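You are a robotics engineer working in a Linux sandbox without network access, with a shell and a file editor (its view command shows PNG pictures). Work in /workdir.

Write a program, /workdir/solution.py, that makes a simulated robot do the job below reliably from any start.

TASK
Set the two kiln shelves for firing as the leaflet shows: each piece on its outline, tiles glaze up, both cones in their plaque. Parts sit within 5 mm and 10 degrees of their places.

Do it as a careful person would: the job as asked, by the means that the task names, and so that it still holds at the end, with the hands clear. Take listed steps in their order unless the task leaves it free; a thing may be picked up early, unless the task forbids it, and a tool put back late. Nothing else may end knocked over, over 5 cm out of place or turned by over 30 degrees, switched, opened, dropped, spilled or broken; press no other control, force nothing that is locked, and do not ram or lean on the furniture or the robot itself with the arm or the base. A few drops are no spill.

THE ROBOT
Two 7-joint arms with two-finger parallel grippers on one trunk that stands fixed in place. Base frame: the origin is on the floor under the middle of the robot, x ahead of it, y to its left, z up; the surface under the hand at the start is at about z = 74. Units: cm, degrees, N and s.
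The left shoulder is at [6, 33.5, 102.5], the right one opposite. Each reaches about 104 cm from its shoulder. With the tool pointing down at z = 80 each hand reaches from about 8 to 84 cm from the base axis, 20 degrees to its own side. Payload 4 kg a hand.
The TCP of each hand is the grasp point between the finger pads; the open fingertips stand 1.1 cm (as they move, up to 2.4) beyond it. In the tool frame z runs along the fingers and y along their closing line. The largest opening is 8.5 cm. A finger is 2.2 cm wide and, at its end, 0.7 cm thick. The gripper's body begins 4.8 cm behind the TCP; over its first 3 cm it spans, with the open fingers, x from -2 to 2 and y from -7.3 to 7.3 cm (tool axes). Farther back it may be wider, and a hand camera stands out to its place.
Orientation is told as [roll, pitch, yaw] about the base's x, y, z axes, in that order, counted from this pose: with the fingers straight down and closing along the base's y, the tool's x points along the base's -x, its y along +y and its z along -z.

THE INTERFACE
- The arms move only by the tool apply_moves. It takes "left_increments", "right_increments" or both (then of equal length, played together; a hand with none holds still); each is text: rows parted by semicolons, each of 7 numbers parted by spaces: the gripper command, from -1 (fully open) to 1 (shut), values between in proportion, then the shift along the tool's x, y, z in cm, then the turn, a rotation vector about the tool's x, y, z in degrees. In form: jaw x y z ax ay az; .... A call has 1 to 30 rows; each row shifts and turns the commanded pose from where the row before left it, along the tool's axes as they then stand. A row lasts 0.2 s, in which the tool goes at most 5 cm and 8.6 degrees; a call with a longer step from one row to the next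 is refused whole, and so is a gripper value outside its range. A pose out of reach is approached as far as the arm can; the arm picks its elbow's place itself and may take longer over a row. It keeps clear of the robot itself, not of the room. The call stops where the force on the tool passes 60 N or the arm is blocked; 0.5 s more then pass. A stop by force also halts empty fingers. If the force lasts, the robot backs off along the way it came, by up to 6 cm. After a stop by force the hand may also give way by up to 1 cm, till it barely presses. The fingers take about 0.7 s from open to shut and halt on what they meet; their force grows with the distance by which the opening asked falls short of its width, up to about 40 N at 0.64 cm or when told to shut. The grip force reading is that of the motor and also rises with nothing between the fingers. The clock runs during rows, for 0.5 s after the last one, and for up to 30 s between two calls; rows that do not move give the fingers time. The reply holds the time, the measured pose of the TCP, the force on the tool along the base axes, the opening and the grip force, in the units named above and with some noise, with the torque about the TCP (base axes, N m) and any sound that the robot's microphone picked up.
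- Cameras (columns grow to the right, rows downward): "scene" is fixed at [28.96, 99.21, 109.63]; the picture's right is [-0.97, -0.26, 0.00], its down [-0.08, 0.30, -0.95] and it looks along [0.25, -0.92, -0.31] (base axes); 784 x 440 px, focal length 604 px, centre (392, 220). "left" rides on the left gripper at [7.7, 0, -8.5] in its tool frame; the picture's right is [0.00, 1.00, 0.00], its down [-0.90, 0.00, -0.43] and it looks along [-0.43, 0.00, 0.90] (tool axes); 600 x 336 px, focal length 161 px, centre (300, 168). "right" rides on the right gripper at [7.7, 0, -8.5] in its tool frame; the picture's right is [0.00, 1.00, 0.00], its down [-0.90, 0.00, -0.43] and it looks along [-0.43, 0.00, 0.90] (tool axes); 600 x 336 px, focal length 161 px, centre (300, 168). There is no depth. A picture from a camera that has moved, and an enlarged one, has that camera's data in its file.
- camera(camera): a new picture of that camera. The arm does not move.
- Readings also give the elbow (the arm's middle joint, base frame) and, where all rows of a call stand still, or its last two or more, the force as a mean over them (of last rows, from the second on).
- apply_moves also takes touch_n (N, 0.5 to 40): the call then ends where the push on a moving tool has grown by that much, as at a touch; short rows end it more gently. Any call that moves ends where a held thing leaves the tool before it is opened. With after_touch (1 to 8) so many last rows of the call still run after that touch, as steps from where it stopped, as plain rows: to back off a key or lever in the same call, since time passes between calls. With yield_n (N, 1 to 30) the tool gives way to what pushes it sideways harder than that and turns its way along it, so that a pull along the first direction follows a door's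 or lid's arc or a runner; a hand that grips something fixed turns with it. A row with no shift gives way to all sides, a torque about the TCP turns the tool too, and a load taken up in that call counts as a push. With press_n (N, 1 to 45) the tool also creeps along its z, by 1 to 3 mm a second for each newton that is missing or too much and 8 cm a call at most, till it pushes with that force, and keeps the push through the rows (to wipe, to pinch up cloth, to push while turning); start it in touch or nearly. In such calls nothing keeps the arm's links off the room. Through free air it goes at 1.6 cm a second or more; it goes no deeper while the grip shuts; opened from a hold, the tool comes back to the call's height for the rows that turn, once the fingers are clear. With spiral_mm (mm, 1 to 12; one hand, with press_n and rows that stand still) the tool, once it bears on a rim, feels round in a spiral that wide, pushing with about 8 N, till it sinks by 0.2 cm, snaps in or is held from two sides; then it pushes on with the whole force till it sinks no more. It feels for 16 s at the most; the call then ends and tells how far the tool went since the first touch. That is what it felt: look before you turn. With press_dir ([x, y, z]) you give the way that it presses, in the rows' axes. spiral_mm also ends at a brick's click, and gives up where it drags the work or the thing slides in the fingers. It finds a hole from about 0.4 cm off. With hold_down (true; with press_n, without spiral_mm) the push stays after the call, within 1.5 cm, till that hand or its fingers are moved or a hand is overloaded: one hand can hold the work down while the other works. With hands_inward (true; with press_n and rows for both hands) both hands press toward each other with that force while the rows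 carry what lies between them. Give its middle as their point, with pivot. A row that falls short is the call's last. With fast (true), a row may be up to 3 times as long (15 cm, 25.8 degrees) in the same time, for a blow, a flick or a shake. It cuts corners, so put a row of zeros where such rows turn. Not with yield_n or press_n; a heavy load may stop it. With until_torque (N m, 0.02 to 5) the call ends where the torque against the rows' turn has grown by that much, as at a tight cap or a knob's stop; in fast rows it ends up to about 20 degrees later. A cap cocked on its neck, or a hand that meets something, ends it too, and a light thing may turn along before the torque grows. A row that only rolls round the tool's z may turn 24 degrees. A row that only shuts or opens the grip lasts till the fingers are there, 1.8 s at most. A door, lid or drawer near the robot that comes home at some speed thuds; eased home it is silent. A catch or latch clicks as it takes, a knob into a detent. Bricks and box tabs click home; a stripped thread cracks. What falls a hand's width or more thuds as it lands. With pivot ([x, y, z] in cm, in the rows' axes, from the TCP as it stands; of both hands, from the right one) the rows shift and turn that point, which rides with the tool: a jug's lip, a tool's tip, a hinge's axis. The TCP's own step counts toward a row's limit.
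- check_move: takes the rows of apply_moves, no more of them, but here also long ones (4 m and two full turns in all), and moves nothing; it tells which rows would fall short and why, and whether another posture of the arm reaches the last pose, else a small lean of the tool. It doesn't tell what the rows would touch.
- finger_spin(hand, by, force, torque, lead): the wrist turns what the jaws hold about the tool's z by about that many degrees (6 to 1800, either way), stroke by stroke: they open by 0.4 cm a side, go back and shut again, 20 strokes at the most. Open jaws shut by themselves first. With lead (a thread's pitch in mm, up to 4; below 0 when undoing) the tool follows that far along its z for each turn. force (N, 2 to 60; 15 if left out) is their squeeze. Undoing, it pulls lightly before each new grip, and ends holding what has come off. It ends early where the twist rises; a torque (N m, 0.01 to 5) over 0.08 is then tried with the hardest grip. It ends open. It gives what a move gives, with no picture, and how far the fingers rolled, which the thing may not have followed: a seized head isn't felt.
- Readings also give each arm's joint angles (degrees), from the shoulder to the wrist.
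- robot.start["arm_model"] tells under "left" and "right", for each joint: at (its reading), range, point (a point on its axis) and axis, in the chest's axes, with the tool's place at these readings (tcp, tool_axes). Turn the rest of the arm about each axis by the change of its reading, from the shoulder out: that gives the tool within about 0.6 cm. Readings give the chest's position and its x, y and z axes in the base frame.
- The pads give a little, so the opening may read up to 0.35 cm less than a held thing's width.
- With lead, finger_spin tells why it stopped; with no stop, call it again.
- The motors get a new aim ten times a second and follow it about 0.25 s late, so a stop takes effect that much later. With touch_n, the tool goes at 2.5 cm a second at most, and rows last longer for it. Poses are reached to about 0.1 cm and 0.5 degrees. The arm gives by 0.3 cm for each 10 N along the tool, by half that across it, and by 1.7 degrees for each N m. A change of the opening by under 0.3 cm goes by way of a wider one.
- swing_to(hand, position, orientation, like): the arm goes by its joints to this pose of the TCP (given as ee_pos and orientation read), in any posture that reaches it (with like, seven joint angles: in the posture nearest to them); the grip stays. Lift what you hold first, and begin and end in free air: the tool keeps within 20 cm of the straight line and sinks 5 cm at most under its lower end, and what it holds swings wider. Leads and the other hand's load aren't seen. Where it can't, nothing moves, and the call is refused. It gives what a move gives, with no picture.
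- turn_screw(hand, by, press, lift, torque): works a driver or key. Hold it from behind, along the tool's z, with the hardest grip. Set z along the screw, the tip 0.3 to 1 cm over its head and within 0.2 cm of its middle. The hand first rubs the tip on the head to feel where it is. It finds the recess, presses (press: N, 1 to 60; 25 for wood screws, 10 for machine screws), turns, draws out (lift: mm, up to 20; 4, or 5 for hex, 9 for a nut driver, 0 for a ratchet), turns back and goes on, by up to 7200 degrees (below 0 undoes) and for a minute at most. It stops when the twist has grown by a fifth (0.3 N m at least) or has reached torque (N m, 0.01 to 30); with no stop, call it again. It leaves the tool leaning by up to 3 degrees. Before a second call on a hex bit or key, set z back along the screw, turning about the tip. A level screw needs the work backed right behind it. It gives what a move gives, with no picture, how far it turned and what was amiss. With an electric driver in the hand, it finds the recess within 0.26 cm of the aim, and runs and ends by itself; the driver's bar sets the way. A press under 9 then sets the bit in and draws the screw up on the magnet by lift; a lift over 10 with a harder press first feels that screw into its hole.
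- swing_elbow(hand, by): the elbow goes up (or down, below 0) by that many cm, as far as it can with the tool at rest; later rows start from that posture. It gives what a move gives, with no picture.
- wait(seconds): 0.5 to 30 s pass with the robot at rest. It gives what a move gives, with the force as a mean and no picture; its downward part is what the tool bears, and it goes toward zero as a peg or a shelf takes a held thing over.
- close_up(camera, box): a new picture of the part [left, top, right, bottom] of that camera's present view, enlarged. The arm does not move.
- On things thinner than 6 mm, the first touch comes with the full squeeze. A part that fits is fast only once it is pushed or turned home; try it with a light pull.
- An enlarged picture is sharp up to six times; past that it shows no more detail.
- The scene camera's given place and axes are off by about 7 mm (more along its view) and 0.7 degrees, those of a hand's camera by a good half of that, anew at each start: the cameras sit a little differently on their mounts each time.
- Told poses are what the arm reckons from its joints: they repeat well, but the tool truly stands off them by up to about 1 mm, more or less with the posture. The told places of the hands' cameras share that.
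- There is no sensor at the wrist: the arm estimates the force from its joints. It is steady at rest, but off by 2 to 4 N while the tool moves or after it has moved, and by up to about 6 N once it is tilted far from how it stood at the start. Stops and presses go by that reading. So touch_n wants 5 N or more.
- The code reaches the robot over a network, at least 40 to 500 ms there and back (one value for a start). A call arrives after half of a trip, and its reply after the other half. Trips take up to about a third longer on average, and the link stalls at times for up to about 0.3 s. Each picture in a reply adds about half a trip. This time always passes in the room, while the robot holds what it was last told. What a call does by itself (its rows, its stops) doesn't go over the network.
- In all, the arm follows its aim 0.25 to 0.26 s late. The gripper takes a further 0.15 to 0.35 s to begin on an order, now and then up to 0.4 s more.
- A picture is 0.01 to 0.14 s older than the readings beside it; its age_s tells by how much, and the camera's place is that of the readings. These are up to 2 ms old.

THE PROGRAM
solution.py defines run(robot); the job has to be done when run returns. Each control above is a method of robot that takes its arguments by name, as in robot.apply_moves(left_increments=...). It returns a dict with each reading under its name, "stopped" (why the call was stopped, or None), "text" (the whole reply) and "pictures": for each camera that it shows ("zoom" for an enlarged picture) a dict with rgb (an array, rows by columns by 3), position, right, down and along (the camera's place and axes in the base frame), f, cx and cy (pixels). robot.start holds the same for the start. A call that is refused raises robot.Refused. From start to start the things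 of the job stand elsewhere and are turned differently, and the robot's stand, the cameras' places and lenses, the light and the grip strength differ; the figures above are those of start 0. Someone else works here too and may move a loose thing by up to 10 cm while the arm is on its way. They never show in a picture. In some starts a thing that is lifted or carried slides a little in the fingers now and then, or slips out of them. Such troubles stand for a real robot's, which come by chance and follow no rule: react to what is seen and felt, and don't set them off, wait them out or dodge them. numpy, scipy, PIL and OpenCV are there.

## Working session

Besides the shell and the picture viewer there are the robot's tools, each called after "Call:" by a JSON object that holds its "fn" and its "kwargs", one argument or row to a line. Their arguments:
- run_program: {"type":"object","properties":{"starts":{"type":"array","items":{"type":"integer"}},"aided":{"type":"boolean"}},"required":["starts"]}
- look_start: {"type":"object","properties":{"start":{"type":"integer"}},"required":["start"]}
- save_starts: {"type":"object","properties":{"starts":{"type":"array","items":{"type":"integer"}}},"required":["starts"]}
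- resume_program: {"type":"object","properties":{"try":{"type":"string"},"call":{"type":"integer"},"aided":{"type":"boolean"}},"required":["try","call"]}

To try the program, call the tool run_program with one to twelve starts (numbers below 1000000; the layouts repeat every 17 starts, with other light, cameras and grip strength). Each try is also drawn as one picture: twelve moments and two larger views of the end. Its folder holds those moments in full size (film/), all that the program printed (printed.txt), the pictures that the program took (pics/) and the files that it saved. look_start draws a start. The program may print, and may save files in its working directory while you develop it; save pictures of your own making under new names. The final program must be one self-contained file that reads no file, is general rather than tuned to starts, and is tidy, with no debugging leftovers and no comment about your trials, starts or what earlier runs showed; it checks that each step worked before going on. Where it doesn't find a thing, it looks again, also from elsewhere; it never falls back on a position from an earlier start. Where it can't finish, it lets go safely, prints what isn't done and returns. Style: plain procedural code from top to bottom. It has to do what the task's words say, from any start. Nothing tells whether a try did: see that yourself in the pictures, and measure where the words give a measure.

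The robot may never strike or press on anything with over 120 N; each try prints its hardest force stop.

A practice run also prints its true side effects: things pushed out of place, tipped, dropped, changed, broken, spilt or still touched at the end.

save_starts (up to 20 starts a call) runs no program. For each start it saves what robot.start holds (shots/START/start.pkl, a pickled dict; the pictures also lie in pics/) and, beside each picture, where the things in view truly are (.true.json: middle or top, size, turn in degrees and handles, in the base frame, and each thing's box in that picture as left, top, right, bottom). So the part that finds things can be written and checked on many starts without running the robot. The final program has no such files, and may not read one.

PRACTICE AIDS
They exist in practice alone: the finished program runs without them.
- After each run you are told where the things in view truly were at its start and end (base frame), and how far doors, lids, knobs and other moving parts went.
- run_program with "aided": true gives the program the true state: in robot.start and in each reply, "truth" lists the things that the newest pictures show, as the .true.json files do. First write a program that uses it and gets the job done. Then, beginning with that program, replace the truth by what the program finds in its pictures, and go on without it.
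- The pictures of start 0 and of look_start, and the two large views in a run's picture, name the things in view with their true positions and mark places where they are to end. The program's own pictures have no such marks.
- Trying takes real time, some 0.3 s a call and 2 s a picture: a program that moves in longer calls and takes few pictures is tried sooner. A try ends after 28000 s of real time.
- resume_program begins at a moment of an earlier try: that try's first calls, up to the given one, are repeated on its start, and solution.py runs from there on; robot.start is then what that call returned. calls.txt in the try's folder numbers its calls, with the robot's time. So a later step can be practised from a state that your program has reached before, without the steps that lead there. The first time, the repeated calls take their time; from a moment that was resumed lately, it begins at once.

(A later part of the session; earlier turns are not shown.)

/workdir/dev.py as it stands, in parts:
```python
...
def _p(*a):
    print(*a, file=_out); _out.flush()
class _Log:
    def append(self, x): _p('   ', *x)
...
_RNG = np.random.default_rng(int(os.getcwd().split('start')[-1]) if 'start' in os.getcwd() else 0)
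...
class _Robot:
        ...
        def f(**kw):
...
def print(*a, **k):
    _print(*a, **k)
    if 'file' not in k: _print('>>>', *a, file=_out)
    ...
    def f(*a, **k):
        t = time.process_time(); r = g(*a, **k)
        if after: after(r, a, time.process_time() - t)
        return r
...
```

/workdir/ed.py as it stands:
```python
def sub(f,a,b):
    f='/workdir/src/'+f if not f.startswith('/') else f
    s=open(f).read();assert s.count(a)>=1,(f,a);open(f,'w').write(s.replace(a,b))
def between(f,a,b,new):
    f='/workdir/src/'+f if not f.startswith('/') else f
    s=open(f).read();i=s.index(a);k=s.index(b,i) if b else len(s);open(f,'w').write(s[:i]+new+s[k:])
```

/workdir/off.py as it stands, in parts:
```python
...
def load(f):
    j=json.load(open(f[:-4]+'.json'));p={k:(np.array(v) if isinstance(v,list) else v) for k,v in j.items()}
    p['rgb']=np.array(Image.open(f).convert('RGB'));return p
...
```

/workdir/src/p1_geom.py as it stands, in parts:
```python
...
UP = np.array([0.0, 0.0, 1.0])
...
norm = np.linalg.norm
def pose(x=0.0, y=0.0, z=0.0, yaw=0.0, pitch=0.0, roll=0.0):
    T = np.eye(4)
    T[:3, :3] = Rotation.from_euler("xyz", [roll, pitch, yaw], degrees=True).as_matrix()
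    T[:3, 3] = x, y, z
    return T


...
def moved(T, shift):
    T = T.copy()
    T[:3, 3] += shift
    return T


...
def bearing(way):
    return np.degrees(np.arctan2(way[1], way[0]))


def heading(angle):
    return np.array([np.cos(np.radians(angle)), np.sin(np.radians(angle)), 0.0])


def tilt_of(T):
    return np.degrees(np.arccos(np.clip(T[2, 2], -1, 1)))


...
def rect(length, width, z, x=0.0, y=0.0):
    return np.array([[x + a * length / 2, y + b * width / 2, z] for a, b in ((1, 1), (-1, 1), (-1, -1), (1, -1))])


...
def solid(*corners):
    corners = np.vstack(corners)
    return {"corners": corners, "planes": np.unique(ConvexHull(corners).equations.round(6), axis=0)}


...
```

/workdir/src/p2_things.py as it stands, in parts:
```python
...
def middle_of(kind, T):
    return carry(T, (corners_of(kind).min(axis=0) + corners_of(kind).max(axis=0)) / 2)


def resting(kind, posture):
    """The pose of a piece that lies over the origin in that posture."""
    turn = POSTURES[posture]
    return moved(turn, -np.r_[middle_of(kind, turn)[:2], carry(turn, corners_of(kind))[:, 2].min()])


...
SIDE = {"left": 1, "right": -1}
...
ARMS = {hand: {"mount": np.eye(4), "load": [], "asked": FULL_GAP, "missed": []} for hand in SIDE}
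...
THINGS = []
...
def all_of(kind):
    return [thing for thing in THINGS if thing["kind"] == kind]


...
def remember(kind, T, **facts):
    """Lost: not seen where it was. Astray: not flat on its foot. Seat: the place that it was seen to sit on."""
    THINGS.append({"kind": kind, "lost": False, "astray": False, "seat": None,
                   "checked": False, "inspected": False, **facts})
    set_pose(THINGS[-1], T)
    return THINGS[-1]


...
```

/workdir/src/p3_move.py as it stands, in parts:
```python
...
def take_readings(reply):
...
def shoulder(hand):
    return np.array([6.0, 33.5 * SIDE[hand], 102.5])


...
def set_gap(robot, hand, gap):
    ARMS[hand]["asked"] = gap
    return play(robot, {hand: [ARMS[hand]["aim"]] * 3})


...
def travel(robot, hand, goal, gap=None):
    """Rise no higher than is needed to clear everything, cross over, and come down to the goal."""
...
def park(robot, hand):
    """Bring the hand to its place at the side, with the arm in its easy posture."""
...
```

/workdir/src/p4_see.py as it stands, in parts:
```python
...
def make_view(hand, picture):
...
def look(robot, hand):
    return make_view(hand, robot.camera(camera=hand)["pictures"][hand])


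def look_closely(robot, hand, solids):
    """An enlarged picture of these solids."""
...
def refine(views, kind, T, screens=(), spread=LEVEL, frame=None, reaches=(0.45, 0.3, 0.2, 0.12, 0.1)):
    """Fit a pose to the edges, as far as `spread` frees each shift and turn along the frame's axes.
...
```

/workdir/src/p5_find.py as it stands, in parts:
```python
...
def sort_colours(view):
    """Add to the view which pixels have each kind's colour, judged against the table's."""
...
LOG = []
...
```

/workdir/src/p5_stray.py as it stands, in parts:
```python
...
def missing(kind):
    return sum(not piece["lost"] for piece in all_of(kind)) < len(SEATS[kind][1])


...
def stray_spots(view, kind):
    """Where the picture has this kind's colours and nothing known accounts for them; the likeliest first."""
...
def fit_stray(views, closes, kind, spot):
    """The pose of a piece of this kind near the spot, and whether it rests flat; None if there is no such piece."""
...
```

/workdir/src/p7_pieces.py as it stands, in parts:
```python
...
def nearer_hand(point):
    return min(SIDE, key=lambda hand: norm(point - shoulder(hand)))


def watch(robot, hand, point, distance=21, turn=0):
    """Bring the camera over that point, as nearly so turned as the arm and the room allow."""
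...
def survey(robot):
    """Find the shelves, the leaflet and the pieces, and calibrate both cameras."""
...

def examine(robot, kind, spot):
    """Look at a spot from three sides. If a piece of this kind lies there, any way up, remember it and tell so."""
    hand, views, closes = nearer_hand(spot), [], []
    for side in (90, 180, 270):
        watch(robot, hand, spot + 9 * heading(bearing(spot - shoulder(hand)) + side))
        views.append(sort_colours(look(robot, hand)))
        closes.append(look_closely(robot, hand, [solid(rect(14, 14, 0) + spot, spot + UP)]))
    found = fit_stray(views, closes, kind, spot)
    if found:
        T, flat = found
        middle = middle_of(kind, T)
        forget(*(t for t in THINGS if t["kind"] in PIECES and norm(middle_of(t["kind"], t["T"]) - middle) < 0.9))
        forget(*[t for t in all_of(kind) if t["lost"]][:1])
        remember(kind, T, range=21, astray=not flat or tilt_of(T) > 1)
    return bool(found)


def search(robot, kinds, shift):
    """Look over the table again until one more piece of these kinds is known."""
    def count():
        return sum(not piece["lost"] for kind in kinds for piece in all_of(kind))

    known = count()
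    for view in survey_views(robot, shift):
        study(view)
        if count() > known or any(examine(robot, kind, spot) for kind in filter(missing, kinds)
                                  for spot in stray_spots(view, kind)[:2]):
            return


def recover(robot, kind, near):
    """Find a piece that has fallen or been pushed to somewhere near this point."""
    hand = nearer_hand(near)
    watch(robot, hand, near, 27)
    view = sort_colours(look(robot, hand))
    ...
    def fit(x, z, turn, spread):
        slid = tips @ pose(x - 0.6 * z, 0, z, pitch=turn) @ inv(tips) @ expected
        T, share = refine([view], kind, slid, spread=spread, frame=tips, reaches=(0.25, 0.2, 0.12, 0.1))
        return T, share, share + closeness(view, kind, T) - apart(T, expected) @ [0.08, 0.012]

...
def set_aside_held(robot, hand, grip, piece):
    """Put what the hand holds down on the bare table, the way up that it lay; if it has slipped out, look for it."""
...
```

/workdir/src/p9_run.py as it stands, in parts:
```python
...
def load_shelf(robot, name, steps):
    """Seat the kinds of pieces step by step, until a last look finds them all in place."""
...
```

```bash
cd /workdir; cat dev.py; cat build.sh
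```

```text
# ================= development wrapper
import pickle, time, traceback, copy
_out = open('log.txt', 'w')
def _p(*a):
    print(*a, file=_out); _out.flush()
class _Log:
    def append(self, x): _p('   ', *x)
LOG = _Log()
_N = [0]
_CAP = 900
_INJECT = 0
import os
_RNG = np.random.default_rng(int(os.getcwd().split('start')[-1]) if 'start' in os.getcwd() else 0)
def _inject(kw):
    for h in SIDE:
        rows = kw.get(h + '_increments', '').split(';')
        if ARMS[h]['load'] and len(rows) > 9 and 'touch_n' not in kw and ARMS[h]['aim'][2, 3] < 82 and _RNG.random() < _INJECT:
            k = _RNG.integers(2, min(10, len(rows) - 6)); jaw = max(-1, 1 - 2 * (ARMS[h]['gap'] + 1.0) / FULL_GAP)
            for i in range(k, k + 4): rows[i] = ' '.join(['%.3f' % jaw] + rows[i].split()[1:])
            kw[h + '_increments'] = ';'.join(rows); _p('INJECTED DROP at row', k, 'of', len(rows))
class _Robot:
    def __init__(s, r): s.r = r; s.start = r.start; s.Refused = r.Refused
    def __getattr__(s, k):
        def f(**kw):
            _N[0] += 1
            if _N[0] > _CAP: raise SystemExit('call cap')
            if k in ('camera', 'close_up'):
                pickle.dump(dict(ARMS={h: {q: v for q, v in a.items() if q != 'first view'} for h, a in ARMS.items()}, TABLE=TABLE, hand=kw['camera'],
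                                 THINGS=[{q: v for q, v in t.items() if q not in ('solids', 'bulk')} for t in THINGS]), open('st%03d.pkl' % _N[0], 'wb'))
            if k == 'apply_moves': _inject(kw)
            r = getattr(s.r, k)(**kw)
            extra = [l for l in r['text'].split('\n') if not l.startswith(('left_', 'right_', 'chest', 'clock')) and 'allow' not in l] if k not in ('camera', 'close_up') else ''
            hs = [h for h in SIDE if h + '_increments' in kw and k == 'apply_moves']
            _p(_N[0], k, kw.get('camera', ''), r.get('clock', ''), *['%s n%d %s %s gap %.2f F%s j%s' % (h, kw[h + '_increments'].count(';') + 1, r[h + '_ee_pos'], r[h + '_orientation'], r[h + '_finger_gap'], r[h + '_contact_force'], [round(q) for q in r[h + '_joint angles']]) for h in hs], r['stopped'] or '', extra or '')
            if r.get('truth'): pickle.dump(r['truth'], open('tr%03d.pkl' % _N[0], 'wb'))
            return r
        return f
_print = print
def print(*a, **k):
    _print(*a, **k)
    if 'file' not in k: _print('>>>', *a, file=_out)
def _show():
    _p('THINGS', '; '.join('%s %s %d%s%s' % (t['kind'], t['T'][:3, 3].round(1), bearing(t['T'][:, 0]), ' LOST' * bool(t['lost']) + (' ASTRAY %d' % tilt_of(t['T'])) * bool(t['astray']), '' if t['seat'] is None else ' s%d' % t['seat']) for t in THINGS))
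def _trace(name, after=None):
    g = globals()[name]
    def f(*a, **k):
        t = time.process_time(); r = g(*a, **k)
        if after: after(r, a, time.process_time() - t)
        return r
    globals()[name] = f
_trace('best_plan', lambda r, a, t: _p('  plan %.2fs' % t, a[0][0]['kind'], len(a[0]), r and (r['hand'], r['piece']['T'][:3, 3].round(1).tolist(), tool_numbers(r['grip']['G']).round(1).tolist(), r['opening'], r['goal'][:3, 3].round(1).tolist(), round(r['cost'], 1), [b['kind'] for b in r['blockers']])))
_trace('survey', lambda r, a, t: (_show(), _p('mounts', [untwist(m['mount']).round(2) for m in ARMS.values()], TABLE)))
_trace('plan_shelf', lambda r, a, t: _p('  shelf plan %.2fs' % t, r and (r['name'], round(r['cost'], 1), [(r[h]['side'], r[h]['gap'], tool_numbers(r[h]['G']).round(1).tolist(), [b['kind'] for b in r[h]['blockers']]) for h in SIDE])))
_trace('plan_tow', lambda r, a, t: _p('  rake plan %.2fs' % t, r and (r['hand'], tool_numbers(r['start']).round(1).tolist(), r['pull'].round(1).tolist(), round(r['gap'], 1), r['shut'], round(r['cost'], 1), [b['kind'] for b in r['blockers']])))
_trace('plan_handover', lambda r, a, t: r and _p('  handover plan %.2fs' % t, r['hand'], tool_numbers(r['grip']['G']).round(1).tolist(), tool_numbers(r['taken']['G']).round(1).tolist(), round(r['cost'], 1), [b['kind'] for b in r['blockers']]))
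_trace('load_shelf', lambda r, a, t: _show())
_run = run
def run(robot):
    t = time.time()
    try: _run(_Robot(robot))
    finally:
        _show(); _p('real', time.time() - t, 'cpu', time.process_time())
def _resume(robot, folder, n):
    s = pickle.load(open(f'/workdir/runs/{folder}/st{n:03d}.pkl', 'rb')); TABLE.update(s['TABLE'])
    for h in SIDE:
        ARMS[h].update(s['ARMS'][h]); ARMS[h]['first view'] = {'hand': h, 'f': s.get('f', {}).get(h, 161), 'centre': np.array([299.5, 167.5]), 'image': np.zeros((336, 600, 3))}
    for t in s['THINGS']: remember(t.pop('kind'), t.pop('T'), **t)
#!/bin/bash
# ./build.sh [final]
cd /workdir
if [ "$1" = final ]; then cat src/p*.py | grep -v '^ *LOG\.append' | python3 -c "import sys;print(sys.stdin.read().replace('LOG = []\n\n\n','').rstrip())" > solution.py
else cat src/p*.py dev.py $1 > solution.py; fi
python3 -m py_compile solution.py && wc -l solution.py
```

```bash
cd /workdir; cp -r src src_bak_039; python3 - <<'E'
from ed import *
sub('p7_pieces.py','''def examine(robot, kind, spot):
    """Look at a spot from three sides. If a piece of this kind lies there, any way up, remember it and tell so."""
    hand, views, closes = nearer_hand(spot), [], []
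    for side in (90, 180, 270):
        watch(robot, hand, spot + 9 * heading(bearing(spot - shoulder(hand)) + side))
        views.append(sort_colours(look(robot, hand)))
        closes.append(look_closely(robot, hand, [solid(rect(14, 14, 0) + spot, spot + UP)]))
    found = fit_stray(views, closes, kind, spot)
''','''def look_around(robot, spot, width):
    """Whole and enlarged pictures of a spot, from three sides."""
    hand, views, closes = nearer_hand(spot), [], []
    for side in (90, 180, 270):
        watch(robot, hand, spot + 9 * heading(bearing(spot - shoulder(hand)) + side))
        views.append(sort_colours(look(robot, hand)))
        closes.append(look_closely(robot, hand, [solid(rect(width, width, 0) + spot, spot + UP)]))
    return views, closes


def examine(robot, kind, spot):
    """If a piece of this kind lies at the spot, any way up, remember it and tell so."""
    found = fit_stray(*look_around(robot, spot, 14), kind, spot)
''')
sub('p7_pieces.py','''                                  for spot in stray_spots(view, kind)[:2]):
            return
''','''                                  for spot in stray_spots(view, kind)[:2]):
            return
    seated = [piece for piece in all_of("hexagon") if piece["seat"] is not None]
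    if "hexagon" in kinds and missing("hexagon") and seated:
        T = fit_stacked(look_around(robot, np.mean([piece["T"][:3, 3] for piece in seated], axis=0), 20)[1], seated)
        if T is not None:
            remember("hexagon", T, range=21, astray=True)
''')
s=open('src/p5_stray.py').read().rstrip()+'''


def fit_stacked(closes, seated):
    """The pose of a hexagon that lies on the seated ones, where only its edges tell it from them; else None."""
    offsets = [spot for spot in product(np.arange(-3.2, 3.3, 0.8), repeat=2) if norm(spot) < 3.7]
    starts = [piece["T"] @ pose(*spot, 1.03, yaw) @ resting("hexagon", posture)
              for piece, spot, yaw, posture in product(seated, offsets, (0, 20, 40), ("upright", "upside down"))]
    rough = sorted((refine(closes, "hexagon", T, reaches=(0.45, 0.2)) for T in starts), key=lambda fit: -fit[1])
    T, share = max((refine(closes, "hexagon", T) for T, _ in rough[:30]), key=lambda fit: fit[1])
    LOG.append(("stacked", T[:3, 3].round(2), round(tilt_of(T)), round(share, 2)))
    return T if share > 0.65 else None


'''
open('src/p5_stray.py','w').write(s)
E
tail -c 300 src_bak_039/p5_stray.py | cat -A | tail -4
cat > x6.py <<'E'

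_K = int(os.getcwd().split('start')[-1])
_put0 = put
_TODO = {2, 4, 6, 7} if _K % 2 else {1, 3, 5, 7}
def put(robot, plan, support=None):
    seated = [p for p in all_of('hexagon') if p['seat'] is not None]
    if support and plan['piece']['kind'] == 'hexagon' and len(seated) in _TODO:
        _TODO.discard(len(seated))
        hand, grip = plan['hand'], plan['grip']
        c = np.mean([p['T'][:3, 3] for p in seated], axis=0); p = seated[_RNG.integers(len(seated))]['T'][:3, 3]
        spot = p + _RNG.random() * 0.7 * (c - p) + np.r_[_RNG.normal(0, 1.0, 2), 0]
        T = moved(plan['goal'] @ pose(yaw=_RNG.uniform(-25, 25)), spot - plan['goal'][:3, 3] + 2.6 * UP)
        travel(robot, hand, T @ grip['G']); set_gap(robot, hand, grip['width'] + 1.5); set_gap(robot, hand, grip['width'] - 1.2)
        _p('DROPPED at', spot.round(1), 'seated', len(seated))
        set_aside_held(robot, hand, grip, plan['piece'])
        _p('RESULT astray', [middle_of('hexagon', p['T']).round(2).tolist() for p in THINGS if p['astray']], 'missing', missing('hexagon'))
        tr = pickle.load(open(sorted(f for f in os.listdir('.') if f.startswith('tr'))[-1], 'rb'))
        for t in (tr if isinstance(tr, list) else sum(tr.values(), [])):
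            if 'hex' in t['name'] and t['centre'][2] > 76.9: _p('   TRUE', t['centre'], t.get('tilt'))
        return None
    return _put0(robot, plan, support)
def _run(robot):
    take_readings(robot.start)
    for hand, arm in ARMS.items():
        arm["aim"] = arm["at"]; arm["first view"] = make_view(hand, robot.start["pictures"][hand])
    done = survey(robot) and load_shelf(robot, "bottom shelf", [["hexagon"]])
    for hand in SIDE: park(robot, hand)
    print('DONE', done)
E
./build.sh x6.py
```

```text
        T = T @ pose(z=PROP[1][0, 2], roll=180)$
    return (laid_flat(kind, T), True) if flat or np.all(apart(T, laid_flat(kind, T)) < (0.15, 2.5)) else (T, False)$
$
$
2146 solution.py
```

Call:
{"fn": "run_program", "kwargs": {
  "starts": [0,1,2,3,4,5,6,7],
  "aided": true
}}

```text
start 0: the program ran to its end; ended at 731 s after 469 calls; force stops 0; side effects: none; picture: runs/040_start0/film.png
truly, at the start (base frame, cm): bottom shelf middle [58.0, -14.5, 75.1], turned -89.0 degrees; upper shelf middle [49.9, 23.0, 78.2], turned -67.0 degrees; small hexagon middle [40.5, -23.6, 74.5], turned -2.0 degrees; small hexagon middle [69.3, -55.6, 74.5], turned 91.0 degrees; small hexagon middle [75.9, -27.3, 74.5], turned -124.0 degrees; small hexagon middle [45.8, -35.8, 74.5], turned -137.0 degrees; small hexagon middle [44.0, -45.9, 74.5], turned 149.0 degrees; small hexagon middle [60.3, -41.5, 74.5], turned 56.0 degrees; small hexagon middle [70.8, -46.4, 74.5], turned 178.0 degrees; small hexagon middle [87.4, -44.4, 74.5], turned 101.0 degrees; shelf prop middle [68.7, -37.6, 76.5], turned 119.0 degrees; shelf prop middle [75.1, -0.7, 76.5], turned -137.0 degrees; shelf prop middle [74.5, -17.0, 76.5], turned -29.0 degrees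; shelf prop middle [70.5, 6.8, 76.5], turned -159.0 degrees; small oblong middle [75.1, 46.4, 74.5], turned 95.0 degrees; short liner middle [80.7, 36.8, 74.5], turned -92.0 degrees
truly, at the end (base frame, cm): bottom shelf middle [58.0, -14.5, 75.1], turned -89.0 degrees; upper shelf middle [49.9, 23.0, 78.2], turned -67.0 degrees; small hexagon middle [58.0, -8.7, 76.7], turned 91.0 degrees; small hexagon middle [69.3, -55.6, 74.5], turned 91.0 degrees; small hexagon middle [57.8, -9.6, 77.8], turned -113.0 degrees; small hexagon middle [54.7, -14.5, 76.7], turned -90.0 degrees; small hexagon middle [51.2, -8.8, 76.7], turned 151.0 degrees; small hexagon middle [61.3, -14.5, 76.7], turned 91.0 degrees; small hexagon middle [58.1, -20.3, 76.7], turned -30.0 degrees; small hexagon middle [87.4, -44.4, 74.5], turned 101.0 degrees; shelf prop middle [68.7, -37.6, 76.5], turned 119.0 degrees; shelf prop middle [74.5, -17.0, 76.5], turned -29.0 degrees; shelf prop middle [70.5, 6.8, 76.5], turned -159.0 degrees; small oblong middle [75.1, 46.4, 74.5], turned 95.0 degrees; short liner middle [80.7, 36.8, 74.5], turned -92.0 degrees; witness cone middle [44.3, 43.3, 77.1], turned -142.0 degrees
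The hexagon slipped out of the fingers; looking for it.
The hexagon slipped out of the fingers; looking for it.
The hexagon was not where the fingers closed; looking again.
The hexagon slipped out of the fingers; looking for it.
DONE False

start 1: the program ran to its end; ended at 493 s after 323 calls; force stops 0; side effects: none; picture: runs/040_start1/film.png
truly, at the start (base frame, cm): bottom shelf middle [53.7, -11.0, 75.1], turned 54.0 degrees; upper shelf middle [51.6, 22.1, 78.2], turned -65.0 degrees; small hexagon middle [51.1, -41.9, 74.5], turned -78.0 degrees; small hexagon middle [59.0, -36.4, 74.5], turned -81.0 degrees; small hexagon middle [68.0, -38.6, 74.5], turned -104.0 degrees; small hexagon middle [35.2, -36.1, 74.5], turned -1.0 degrees; small hexagon middle [44.6, -51.1, 74.5], turned 122.0 degrees; small hexagon middle [62.2, -48.8, 74.5], turned 27.0 degrees; small hexagon middle [82.8, -44.7, 74.5], turned -85.0 degrees; small hexagon middle [79.1, -34.7, 74.5], turned 43.0 degrees; shelf prop middle [76.0, -8.5, 76.5], turned 1.0 degrees; shelf prop middle [85.3, -26.7, 76.5], turned 66.0 degrees; shelf prop middle [69.7, 14.5, 76.5], turned -109.0 degrees; shelf prop middle [70.9, 22.6, 76.5], turned 120.0 degrees; small oblong middle [71.7, 29.7, 74.5], turned 173.0 degrees; short liner middle [74.8, 14.0, 74.5], turned -82.0 degrees
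truly, at the end (base frame, cm): bottom shelf middle [53.7, -11.0, 75.1], turned 54.0 degrees; upper shelf middle [51.6, 22.1, 78.2], turned -65.0 degrees; small hexagon middle [57.2, -6.3, 76.7], turned 54.0 degrees; small hexagon middle [51.0, -8.9, 76.7], turned -6.0 degrees; small hexagon middle [56.5, -12.6, 76.7], turned -126.0 degrees; small hexagon middle [35.2, -36.1, 74.5], turned -1.0 degrees; small hexagon middle [51.2, -9.8, 77.8], turned -138.0 degrees; small hexagon middle [50.4, -15.7, 76.7], turned 114.0 degrees; small hexagon middle [82.8, -44.7, 74.5], turned -85.0 degrees; small hexagon middle [79.1, -34.7, 74.5], turned 43.0 degrees; shelf prop middle [76.0, -8.5, 76.5], turned 1.0 degrees; shelf prop middle [85.3, -26.7, 76.5], turned 66.0 degrees; shelf prop middle [69.7, 14.5, 76.5], turned -109.0 degrees; shelf prop middle [70.9, 22.6, 76.5], turned 120.0 degrees; small oblong middle [71.7, 29.7, 74.5], turned 173.0 degrees; short liner middle [74.8, 14.0, 74.5], turned -82.0 degrees
The hexagon slipped out of the fingers; looking for it.
The hexagon slipped out of the fingers; looking for it.
DONE False

start 2: the program ran to its end; ended at 756 s after 431 calls; force stops 0; side effects: none; picture: runs/040_start2/film.png
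truly, at the start (base frame, cm): bottom shelf middle [51.4, -5.8, 75.1], turned 2.0 degrees; upper shelf middle [51.0, 33.6, 78.2], turned -83.0 degrees; small hexagon middle [51.7, -27.2, 74.5], turned 0.0 degrees; small hexagon middle [61.2, -44.5, 74.5], turned -150.0 degrees; small hexagon middle [41.6, -25.5, 74.5], turned -4.0 degrees; small hexagon middle [49.1, -38.9, 74.5], turned -39.0 degrees; small hexagon middle [85.3, -37.4, 74.5], turned 17.0 degrees; small hexagon middle [63.1, -28.4, 74.5], turned -97.0 degrees; small hexagon middle [86.4, -15.4, 74.5], turned -98.0 degrees; small hexagon middle [76.5, -25.6, 74.5], turned -87.0 degrees; shelf prop middle [71.8, 2.3, 76.5], turned -114.0 degrees; shelf prop middle [61.8, 11.8, 76.5], turned 133.0 degrees; shelf prop middle [71.5, -13.8, 76.5], turned 158.0 degrees; shelf prop middle [42.8, 12.5, 76.5], turned 125.0 degrees; small oblong middle [67.0, 22.7, 74.5], turned 126.0 degrees; short liner middle [76.3, 28.6, 74.5], turned -89.0 degrees
truly, at the end (base frame, cm): bottom shelf middle [51.4, -5.8, 75.1], turned 2.0 degrees; upper shelf middle [51.0, 33.6, 78.2], turned -83.0 degrees; small hexagon middle [51.3, -2.4, 76.7], turned 62.0 degrees; small hexagon middle [57.0, 1.1, 76.7], turned -58.0 degrees; small hexagon middle [57.2, -5.6, 76.7], turned 2.0 degrees; small hexagon middle [45.6, -6.1, 76.7], turned -58.0 degrees; small hexagon middle [50.3, -8.5, 77.8], turned -73.0 degrees; small hexagon middle [51.5, -9.2, 76.7], turned -58.0 degrees; small hexagon middle [45.4, 0.7, 76.7], turned 2.0 degrees; small hexagon middle [57.4, -12.3, 76.7], turned 62.0 degrees; shelf prop middle [71.8, 2.3, 76.5], turned -114.0 degrees; shelf prop middle [61.8, 11.8, 76.5], turned 133.0 degrees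; shelf prop middle [71.5, -13.8, 76.5], turned 158.0 degrees; shelf prop middle [42.8, 12.5, 76.5], turned 125.0 degrees; small oblong middle [67.0, 22.7, 74.5], turned 126.0 degrees; short liner middle [76.3, 28.6, 74.5], turned -89.0 degrees
The hexagon was not where the fingers closed; looking again.
The hexagon slipped out of the fingers; looking for it.
The hexagon slipped out of the fingers; looking for it.
The hexagon slipped out of the fingers; looking for it.
The hexagon slipped out of the fingers; looking for it.
DONE False

start 3: the program ran to its end; ended at 1034 s after 493 calls; force stops 0; side effects: none; picture: runs/040_start3/film.png
truly, at the start (base frame, cm): bottom shelf middle [43.2, -9.3, 75.1], turned 52.0 degrees; upper shelf middle [52.8, 20.9, 78.2], turned -89.0 degrees; small hexagon middle [56.3, -39.3, 74.5], turned -58.0 degrees; small hexagon middle [71.8, -55.8, 74.5], turned -97.0 degrees; small hexagon middle [91.9, -30.8, 74.5], turned -89.0 degrees; small hexagon middle [49.9, -48.2, 74.5], turned -156.0 degrees; small hexagon middle [42.6, -35.4, 74.5], turned -113.0 degrees; small hexagon middle [66.4, -43.3, 74.5], turned 25.0 degrees; small hexagon middle [72.0, -33.5, 74.5], turned -47.0 degrees; small hexagon middle [87.1, -41.6, 74.5], turned 32.0 degrees; shelf prop middle [67.1, 3.1, 76.5], turned 19.0 degrees; shelf prop middle [65.3, -15.0, 76.5], turned -31.0 degrees; shelf prop middle [65.4, 21.9, 76.5], turned -83.0 degrees; shelf prop middle [65.0, -8.1, 76.5], turned -106.0 degrees; small oblong middle [31.9, 17.0, 74.5], turned 129.0 degrees; short liner middle [70.3, 13.8, 74.5], turned 61.0 degrees
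truly, at the end (base frame, cm): bottom shelf middle [43.2, -9.3, 75.1], turned 52.0 degrees; upper shelf middle [52.8, 20.9, 78.2], turned -89.0 degrees; small hexagon middle [45.8, -11.5, 76.7], turned -70.0 degrees; small hexagon middle [52.0, -8.8, 76.7], turned -69.0 degrees; small hexagon middle [91.9, -30.8, 74.5], turned -89.0 degrees; small hexagon middle [39.5, -13.9, 76.7], turned -68.0 degrees; small hexagon middle [40.5, -7.2, 76.7], turned -68.0 degrees; small hexagon middle [41.5, -0.7, 76.7], turned -128.0 degrees; small hexagon middle [46.8, -4.7, 76.7], turned -8.0 degrees; small hexagon middle [40.6, -7.2, 77.8], turned -124.0 degrees; shelf prop middle [67.1, 3.1, 76.5], turned 19.0 degrees; shelf prop middle [65.3, -15.0, 76.5], turned -31.0 degrees; shelf prop middle [65.4, 21.9, 76.5], turned -83.0 degrees; shelf prop middle [65.0, -8.1, 76.5], turned -106.0 degrees; small oblong middle [31.9, 17.0, 74.5], turned 129.0 degrees; short liner middle [70.3, 13.8, 74.5], turned 61.0 degrees
The hexagon slipped out of the fingers; looking for it.
The hexagon slipped out of the fingers; looking for it.
The hexagon slipped out of the fingers; looking for it.
DONE False

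start 4: the program ran to its end; ended at 379 s after 224 calls; force stops 0; side effects: none; picture: runs/040_start4/film.png
truly, at the start (base frame, cm): bottom shelf middle [45.9, -15.1, 75.1], turned 127.0 degrees; upper shelf middle [62.6, 16.9, 78.2], turned -89.0 degrees; small hexagon middle [55.7, -42.3, 74.5], turned -113.0 degrees; small hexagon middle [62.1, -51.6, 74.5], turned 59.0 degrees; small hexagon middle [75.1, -47.7, 74.5], turned 34.0 degrees; small hexagon middle [44.4, -41.0, 74.5], turned 114.0 degrees; small hexagon middle [48.8, -53.7, 74.5], turned -8.0 degrees; small hexagon middle [97.1, -27.5, 74.5], turned -139.0 degrees; small hexagon middle [78.8, -31.1, 74.5], turned -4.0 degrees; small hexagon middle [74.3, -57.7, 74.5], turned -155.0 degrees; shelf prop middle [68.7, -30.2, 76.5], turned -145.0 degrees; shelf prop middle [79.4, -20.0, 76.5], turned -42.0 degrees; shelf prop middle [76.0, -1.8, 76.5], turned -159.0 degrees; shelf prop middle [67.1, -22.2, 76.5], turned 174.0 degrees; small oblong middle [68.8, -2.4, 74.5], turned -99.0 degrees; short liner middle [74.3, 13.7, 74.5], turned -67.0 degrees
truly, at the end (base frame, cm): bottom shelf middle [45.9, -15.1, 75.1], turned 127.0 degrees; upper shelf middle [62.6, 16.9, 78.2], turned -89.0 degrees; small hexagon middle [43.2, -15.5, 77.8], turned -135.0 degrees; small hexagon middle [62.1, -51.6, 74.5], turned 59.0 degrees; small hexagon middle [75.1, -47.7, 74.5], turned 34.0 degrees; small hexagon middle [43.3, -17.1, 76.7], turned 127.0 degrees; small hexagon middle [48.8, -53.7, 74.5], turned -8.0 degrees; small hexagon middle [97.1, -27.5, 74.5], turned -139.0 degrees; small hexagon middle [78.8, -31.1, 74.5], turned -4.0 degrees; small hexagon middle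 [74.3, -57.7, 74.5], turned -155.0 degrees; shelf prop middle [68.7, -30.2, 76.5], turned -145.0 degrees; shelf prop middle [79.4, -20.0, 76.5], turned -42.0 degrees; shelf prop middle [76.0, -1.8, 76.5], turned -159.0 degrees; shelf prop middle [67.1, -22.2, 76.5], turned 174.0 degrees; small oblong middle [68.8, -2.4, 74.5], turned -99.0 degrees; short liner middle [74.3, 13.7, 74.5], turned -67.0 degrees
The hexagon slipped out of the fingers; looking for it.
DONE False

start 5: the program ran to its end; ended at 624 s after 353 calls; force stops 0; side effects: none; picture: runs/040_start5/film.png
truly, at the start (base frame, cm): bottom shelf middle [58.3, -20.0, 75.1], turned -90.0 degrees; upper shelf middle [55.5, 12.2, 78.2], turned -90.0 degrees; small hexagon middle [37.4, -26.0, 74.5], turned 104.0 degrees; small hexagon middle [50.0, -51.5, 74.5], turned -137.0 degrees; small hexagon middle [28.9, -47.4, 74.5], turned -103.0 degrees; small hexagon middle [78.0, -33.7, 74.5], turned -95.0 degrees; small hexagon middle [67.4, -61.5, 74.5], turned -172.0 degrees; small hexagon middle [41.0, -41.4, 74.5], turned -173.0 degrees; small hexagon middle [66.8, -41.4, 74.5], turned -164.0 degrees; small hexagon middle [92.5, -35.8, 74.5], turned 156.0 degrees; shelf prop middle [76.3, -12.8, 76.5], turned -108.0 degrees; shelf prop middle [54.9, -42.4, 76.5], turned -5.0 degrees; shelf prop middle [36.0, -4.8, 76.5], turned -141.0 degrees; shelf prop middle [66.7, -0.8, 76.5], turned 69.0 degrees; small oblong middle [72.0, 12.5, 74.5], turned -24.0 degrees; short liner middle [73.5, 26.1, 74.5], turned -87.0 degrees
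truly, at the end (base frame, cm): bottom shelf middle [58.3, -20.0, 75.1], turned -90.0 degrees; upper shelf middle [55.5, 12.2, 78.2], turned -90.0 degrees; small hexagon middle [58.3, -25.7, 76.7], turned -150.0 degrees; small hexagon middle [61.7, -19.9, 76.7], turned -90.0 degrees; small hexagon middle [28.9, -47.4, 74.5], turned -103.0 degrees; small hexagon middle [57.4, -13.6, 77.8], turned -130.0 degrees; small hexagon middle [67.4, -61.5, 74.5], turned -172.0 degrees; small hexagon middle [58.3, -14.2, 76.7], turned -30.0 degrees; small hexagon middle [55.0, -20.0, 76.7], turned -150.0 degrees; small hexagon middle [92.5, -35.8, 74.5], turned 156.0 degrees; shelf prop middle [76.3, -12.8, 76.5], turned -108.0 degrees; shelf prop middle [54.9, -42.4, 76.5], turned -5.0 degrees; shelf prop middle [36.0, -4.8, 76.5], turned -141.0 degrees; shelf prop middle [66.7, -0.8, 76.5], turned 69.0 degrees; small oblong middle [72.0, 12.5, 74.5], turned -24.0 degrees; short liner middle [73.5, 26.1, 74.5], turned -87.0 degrees
The hexagon slipped out of the fingers; looking for it.
The hexagon was not where the fingers closed; looking again.
The hexagon slipped out of the fingers; looking for it.
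DONE False

start 6: the program ran to its end; ended at 588 s after 370 calls; force stops 0; side effects: none; picture: runs/040_start6/film.png
truly, at the start (base frame, cm): bottom shelf middle [58.3, -20.0, 75.1], turned -90.0 degrees; upper shelf middle [56.0, 19.8, 78.2], turned -87.0 degrees; small hexagon middle [39.0, -26.3, 74.5], turned -37.0 degrees; small hexagon middle [64.9, -41.0, 74.5], turned -105.0 degrees; small hexagon middle [39.6, -36.7, 74.5], turned 49.0 degrees; small hexagon middle [53.9, -55.1, 74.5], turned -46.0 degrees; small hexagon middle [39.0, -47.2, 74.5], turned -124.0 degrees; small hexagon middle [79.8, -46.0, 74.5], turned 93.0 degrees; small hexagon middle [88.4, -33.8, 74.5], turned -172.0 degrees; small hexagon middle [74.7, -27.1, 74.5], turned 55.0 degrees; shelf prop middle [70.0, -51.4, 76.5], turned -179.0 degrees; shelf prop middle [74.4, -5.6, 76.5], turned 64.0 degrees; shelf prop middle [54.0, 1.3, 76.5], turned 175.0 degrees; shelf prop middle [71.8, 0.4, 76.5], turned -91.0 degrees; small oblong middle [72.0, 21.1, 74.5], turned 8.0 degrees; short liner middle [74.2, 8.7, 74.5], turned -80.0 degrees
truly, at the end (base frame, cm): bottom shelf middle [58.3, -20.0, 75.1], turned -90.0 degrees; upper shelf middle [56.0, 19.8, 78.2], turned -87.0 degrees; small hexagon middle [61.7, -20.0, 76.7], turned 30.0 degrees; small hexagon middle [55.1, -20.0, 76.7], turned -90.0 degrees; small hexagon middle [51.8, -14.3, 76.7], turned 150.0 degrees; small hexagon middle [58.4, -14.2, 76.7], turned 90.0 degrees; small hexagon middle [58.4, -25.8, 76.7], turned -30.0 degrees; small hexagon middle [51.7, -25.8, 76.7], turned 150.0 degrees; small hexagon middle [65.0, -25.8, 76.7], turned 90.0 degrees; small hexagon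 middle [65.1, -14.1, 76.7], turned 90.0 degrees; shelf prop middle [70.0, -51.4, 76.5], turned -179.0 degrees; shelf prop middle [74.4, -5.6, 76.5], turned 64.0 degrees; shelf prop middle [54.0, 1.3, 76.5], turned 175.0 degrees; shelf prop middle [71.8, 0.4, 76.5], turned -91.0 degrees; small oblong middle [72.0, 21.1, 74.5], turned 8.0 degrees; short liner middle [74.2, 8.7, 74.5], turned -80.0 degrees
The hexagon slipped out of the fingers; looking for it.
The hexagon slipped out of the fingers; looking for it.
The hexagon slipped out of the fingers; looking for it.
The hexagon slipped out of the fingers; looking for it.
The hexagon slipped out of the fingers; looking for it.
DONE True

start 7: the program ran to its end; ended at 797 s after 501 calls; force stops 0; side effects: none; picture: runs/040_start7/film.png
truly, at the start (base frame, cm): bottom shelf middle [46.4, -23.7, 75.1], turned -8.0 degrees; upper shelf middle [57.4, 10.9, 78.2], turned -87.0 degrees; small hexagon middle [41.9, -46.4, 74.5], turned 129.0 degrees; small hexagon middle [54.7, -42.0, 74.5], turned -27.0 degrees; small hexagon middle [86.2, -43.9, 74.5], turned -51.0 degrees; small hexagon middle [66.2, -54.3, 74.5], turned 45.0 degrees; small hexagon middle [50.6, -66.5, 74.5], turned -22.0 degrees; small hexagon middle [83.6, -54.9, 74.5], turned 160.0 degrees; small hexagon middle [75.1, -42.4, 74.5], turned 163.0 degrees; small hexagon middle [56.3, -56.5, 74.5], turned 80.0 degrees; shelf prop middle [66.5, -23.2, 76.5], turned -147.0 degrees; shelf prop middle [74.8, -10.3, 76.5], turned 168.0 degrees; shelf prop middle [66.2, -40.9, 76.5], turned -56.0 degrees; shelf prop middle [45.0, -5.6, 76.5], turned -55.0 degrees; small oblong middle [61.0, -2.5, 74.5], turned -6.0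 degrees; short liner middle [84.8, 20.9, 74.5], turned 34.0 degrees
truly, at the end (base frame, cm): bottom shelf middle [46.4, -23.7, 75.1], turned -8.0 degrees; upper shelf middle [57.4, 10.9, 78.2], turned -87.0 degrees; small hexagon middle [46.9, -20.5, 76.7], turned 173.0 degrees; small hexagon middle [46.0, -26.9, 76.7], turned -7.0 degrees; small hexagon middle [39.9, -29.4, 76.7], turned 172.0 degrees; small hexagon middle [51.3, -31.1, 76.7], turned -128.0 degrees; small hexagon middle [53.1, -17.7, 76.7], turned 172.0 degrees; small hexagon middle [41.7, -16.3, 76.7], turned -67.0 degrees; small hexagon middle [52.2, -24.4, 76.7], turned 172.0 degrees; small hexagon middle [40.7, -22.8, 76.7], turned 113.0 degrees; shelf prop middle [66.5, -23.2, 76.5], turned -147.0 degrees; shelf prop middle [74.8, -10.3, 76.5], turned 168.0 degrees; shelf prop middle [66.2, -40.9, 76.5], turned -56.0 degrees; shelf prop middle [45.0, -5.6, 76.5], turned -55.0 degrees; small oblong middle [61.0, -2.5, 74.5], turned -6.0 degrees; short liner middle [84.8, 20.9, 74.5], turned 34.0 degrees
The hexagon slipped out of the fingers; looking for it.
The hexagon slipped out of the fingers; looking for it.
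The hexagon slipped out of the fingers; looking for it.
DONE True
```

```bash
cd /workdir; for s in 0 1 2 3 4 5 6 7; do echo == $s; grep -E "DROPPED|RESULT|TRUE|stacked|stray|>>>" runs/040_start$s/log.txt | cut -c1-150 | head -40; done
```

```text
== 0
DROPPED at [ 55.3 -14.3  76.2] seated 1
>>> The hexagon slipped out of the fingers; looking for it.
    stray hexagon [ 54.12 -18.1   81.55] upright 73 False 0.37 -0.1
    stray hexagon [46.48 28.6  78.09] upright 69 False 0.21 0.0
    stacked [ 54.86 -13.92  77.2 ] 0 0.79
RESULT astray [[54.86, -13.92, 77.71]] missing False
   TRUE [54.9, -14.0, 77.8] 0
    stray hexagon [33.9  14.75 74.48] upright 0 True 0.66 0.9
DROPPED at [ 58.5 -13.1  76.2] seated 3
>>> The hexagon slipped out of the fingers; looking for it.
    stray hexagon [ 56.29 -18.63  82.91] upright 76 False 0.31 -0.09
    stray hexagon [46.1  36.03 77.23] upright 73 False 0.33 -0.01
    stray hexagon [ 58.4  -12.97  77.6 ] upright 1 False 0.9 0.24
RESULT astray [[58.4, -12.97, 77.6]] missing False
   TRUE [58.4, -13.0, 77.8] 0
>>> The hexagon was not where the fingers closed; looking again.
    stray hexagon [ 36.71 -41.74  74.48] upright 0 True 0.96 0.91
DROPPED at [57.8 -9.4 76.2] seated 5
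>>> The hexagon slipped out of the fingers; looking for it.
    stray hexagon [ 55.68 -15.72  80.58] upright 74 False 0.35 -0.03
    stacked [57.74 -9.59 77.2 ] 0 0.74
RESULT astray [[57.74, -9.59, 77.71]] missing False
   TRUE [57.8, -9.6, 77.8] 0
>>> DONE False
== 1
DROPPED at [54.  -9.8 76.1] seated 2
>>> The hexagon slipped out of the fingers; looking for it.
    stray hexagon [53.96 -9.61 77.62] upright 1 False 0.8 0.35
RESULT astray [[53.96, -9.61, 77.62]] missing False
   TRUE [53.8, -9.6, 77.8] 0
DROPPED at [51.5 -9.8 76.1] seated 4
>>> The hexagon slipped out of the fingers; looking for it.
    stray hexagon [ 27.75 -71.86  74.4 ] upright 0 True 0.05 0.94
    stray hexagon [58.51 68.17 75.59] upright 29 False 0.03 1.02
    stacked [51.4  -9.81 77.12] 0 0.7
RESULT astray [[51.4, -9.81, 77.63]] missing False
   TRUE [51.2, -9.8, 77.8] 0
>>> DONE False
== 2
>>> The hexagon was not where the fingers closed; looking again.
    stray hexagon [ 56.35 -33.17  74.47] upright 0 True 0.9 0.95
DROPPED at [50.9 -4.9 76.2] seated 1
>>> The hexagon slipped out of the fingers; looking for it.
    stray hexagon [51.07 -6.1  77.37] upright 17 False 0.87 0.65
RESULT astray [[51.07, -6.1, 77.37]] missing False
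   TRUE [51.2, -6.1, 77.4] 17
DROPPED at [51.8 -4.1 76.2] seated 3
>>> The hexagon slipped out of the fingers; looking for it.
    stacked [51.83 -4.1  77.18] 0 0.73
RESULT astray [[51.83, -4.1, 77.7]] missing False
   TRUE [51.9, -4.1, 77.8] 0
DROPPED at [46.6 -4.8 76.2] seated 5
>>> The hexagon slipped out of the fingers; looking for it.
    stray hexagon [46.54 -4.68 77.65] upright 1 False 0.88 0.26
RESULT astray [[46.54, -4.68, 77.65]] missing False
   TRUE [46.6, -4.7, 77.8] 0
DROPPED at [50.1 -8.5 76.2] seated 7
>>> The hexagon slipped out of the fingers; looking for it.
    stacked [50.22 -8.47 77.18] 0 0.75
RESULT astray [[50.22, -8.47, 77.7]] missing False
   TRUE [50.3, -8.5, 77.8] 0
>>> DONE False
== 3
DROPPED at [41.1 -8.2 76.2] seated 2
>>> The hexagon slipped out of the fingers; looking for it.
    stray hexagon [63.   65.01 74.53] upright 0 True 0.12 0.46
    stacked [41.55 -8.3  77.24] 0 0.73
RESULT astray [[41.55, -8.3, 77.76]] missing False
   TRUE [41.7, -8.3, 77.8] 0
DROPPED at [ 40.5 -12.8  76.2] seated 4
>>> The hexagon slipped out of the fingers; looking for it.
    stray hexagon [63.23 65.69 74.53] upright 0 True 0.06 0.46
    stray hexagon [55.93 71.16 81.  ] upright 53 False 0.25 0.25
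    stacked [ 40.42 -12.88  77.24] 0 0.75
RESULT astray [[40.42, -12.88, 77.76]] missing False
   TRUE [40.6, -12.9, 77.8] 0
    stray hexagon [ 59.51 -23.93  74.53] upright 0 True 0.92 0.94
    stray hexagon [ 58.15 -24.16  74.53] upright 0 True 0.91 0.94
DROPPED at [40.6 -7.2 76.2] seated 6
>>> The hexagon slipped out of the fingers; looking for it.
    stacked [40.48 -7.18 77.24] 0 0.79
RESULT astray [[40.48, -7.18, 77.76]] missing False
   TRUE [40.6, -7.2, 77.8] 0
>>> DONE False
== 4
DROPPED at [ 43.1 -15.4  76.1] seated 1
>>> The hexagon slipped out of the fingers; looking for it.
    stray hexagon [ 43.07 -15.52  77.65] upright 1 False 0.88 0.25
RESULT astray [[43.07, -15.52, 77.65]] missing False
   TRUE [43.2, -15.5, 77.8] 0
>>> DONE False
== 5
DROPPED at [ 56.7 -19.8  76.1] seated 2
>>> The hexagon slipped out of the fingers; looking for it.
    stray hexagon [ 56.77 -19.78  77.68] upright 1 False 0.87 0.26
RESULT astray [[56.77, -19.78, 77.68]] missing False
   TRUE [56.9, -19.8, 77.8] 0
>>> The hexagon was not where the fingers closed; looking again.
    stray hexagon [ 73.78 -26.33  74.43] upright 0 True 0.88 0.95
DROPPED at [ 57.3 -13.5  76.1] seated 4
>>> The hexagon slipped out of the fingers; looking for it.
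    stray hexagon [ 57.34 -13.52  77.68] upright 1 False 0.9 0.11
    stray hexagon [38.35 68.82 74.43] upright 0 True 0.1 0.59
    stray hexagon [ 57.36 -13.55  77.58] upright 1 False 0.88 0.12
    stacked [ 57.34 -13.51  77.15] 0 0.85
RESULT astray [[57.34, -13.51, 77.66]] missing False
   TRUE [57.4, -13.6, 77.8] 0
>>> DONE False
== 6
DROPPED at [ 57.  -22.6  76.2] seated 1
>>> The hexagon slipped out of the fingers; looking for it.
    stray hexagon [ 58.11 -23.98  77.26] upright 13 False 0.91 0.87
RESULT astray [[58.11, -23.98, 77.26]] missing False
   TRUE [58.1, -23.9, 77.3] 12
DROPPED at [ 60.  -15.8  76.2] seated 3
>>> The hexagon slipped out of the fingers; looking for it.
    stray hexagon [ 59.98 -15.81  77.77] upright 1 False 0.93 0.28
RESULT astray [[59.98, -15.81, 77.77]] missing False
   TRUE [60.0, -15.7, 77.8] 0
>>> The hexagon slipped out of the fingers; looking for it.
    stray hexagon [31.71 19.5  74.51] upright 0 True 0.85 0.91
DROPPED at [ 62.9 -18.7  76.2] seated 5
>>> The hexagon slipped out of the fingers; looking for it.
    stray hexagon [ 62.85 -18.79  77.73] upright 2 False 0.88 0.3
RESULT astray [[62.85, -18.79, 77.73]] missing False
   TRUE [62.8, -18.8, 77.8] 0
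DROPPED at [ 60.6 -17.8  76.2] seated 7
>>> The hexagon slipped out of the fingers; looking for it.
    stray hexagon [56.84 52.89 83.5 ] upright 74 False 0.02 0.19
    stray hexagon [ 60.92 -16.81  76.71] upright 0 True 0.25 0.29
    stacked [ 60.84 -17.55  77.23] 0 0.9
RESULT astray [[60.84, -17.55, 77.74]] missing False
   TRUE [60.8, -17.5, 77.8] 0
>>> DONE True
== 7
DROPPED at [ 45.8 -22.6  76.2] seated 2
>>> The hexagon slipped out of the fingers; looking for it.
    stray hexagon [ 45.69 -22.75  76.69] upright 0 True 0.42 0.35
    stray hexagon [59.36 62.76 74.49] upright 0 True 0.04 0.87
    stray hexagon [ 45.69 -22.7   76.69] upright 0 True 0.38 0.35
    stacked [ 45.74 -22.67  77.21] 0 0.86
RESULT astray [[45.74, -22.67, 77.72]] missing False
   TRUE [45.7, -22.7, 77.8] 0
DROPPED at [ 51.3 -24.1  76.2] seated 4
>>> The hexagon slipped out of the fingers; looking for it.
    stray hexagon [59.63 62.21 74.49] upright 0 True 0.05 0.82
    stacked [ 51.38 -24.    77.21] 0 0.85
RESULT astray [[51.38, -24.0, 77.72]] missing False
   TRUE [51.4, -24.0, 77.8] 0
DROPPED at [ 41.  -24.1  76.2] seated 6
    stray hexagon [34.52  3.66 74.65] upright 1 False 0.73 0.95
    stray hexagon [59.96 62.83 74.49] upright 0 True 0.02 0.81
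    stray hexagon [40.24 59.75 74.49] upright 0 True 0.06 0.85
    stacked [ 41.05 -25.61  77.21] 0 0.89
RESULT astray [[34.52, 3.66, 74.65], [41.05, -25.61, 77.72]] missing False
   TRUE [41.0, -25.6, 77.8] 0
DROPPED at [ 48.9 -29.8  76.2] seated 7
>>> The hexagon slipped out of the fingers; looking for it.
    stray hexagon [ 48.78 -29.54  77.69] upright 1 False 0.96 0.34
RESULT astray [[48.78, -29.54, 77.69]] missing False
   TRUE [48.8, -29.6, 77.8] 0
>>> DONE True
```

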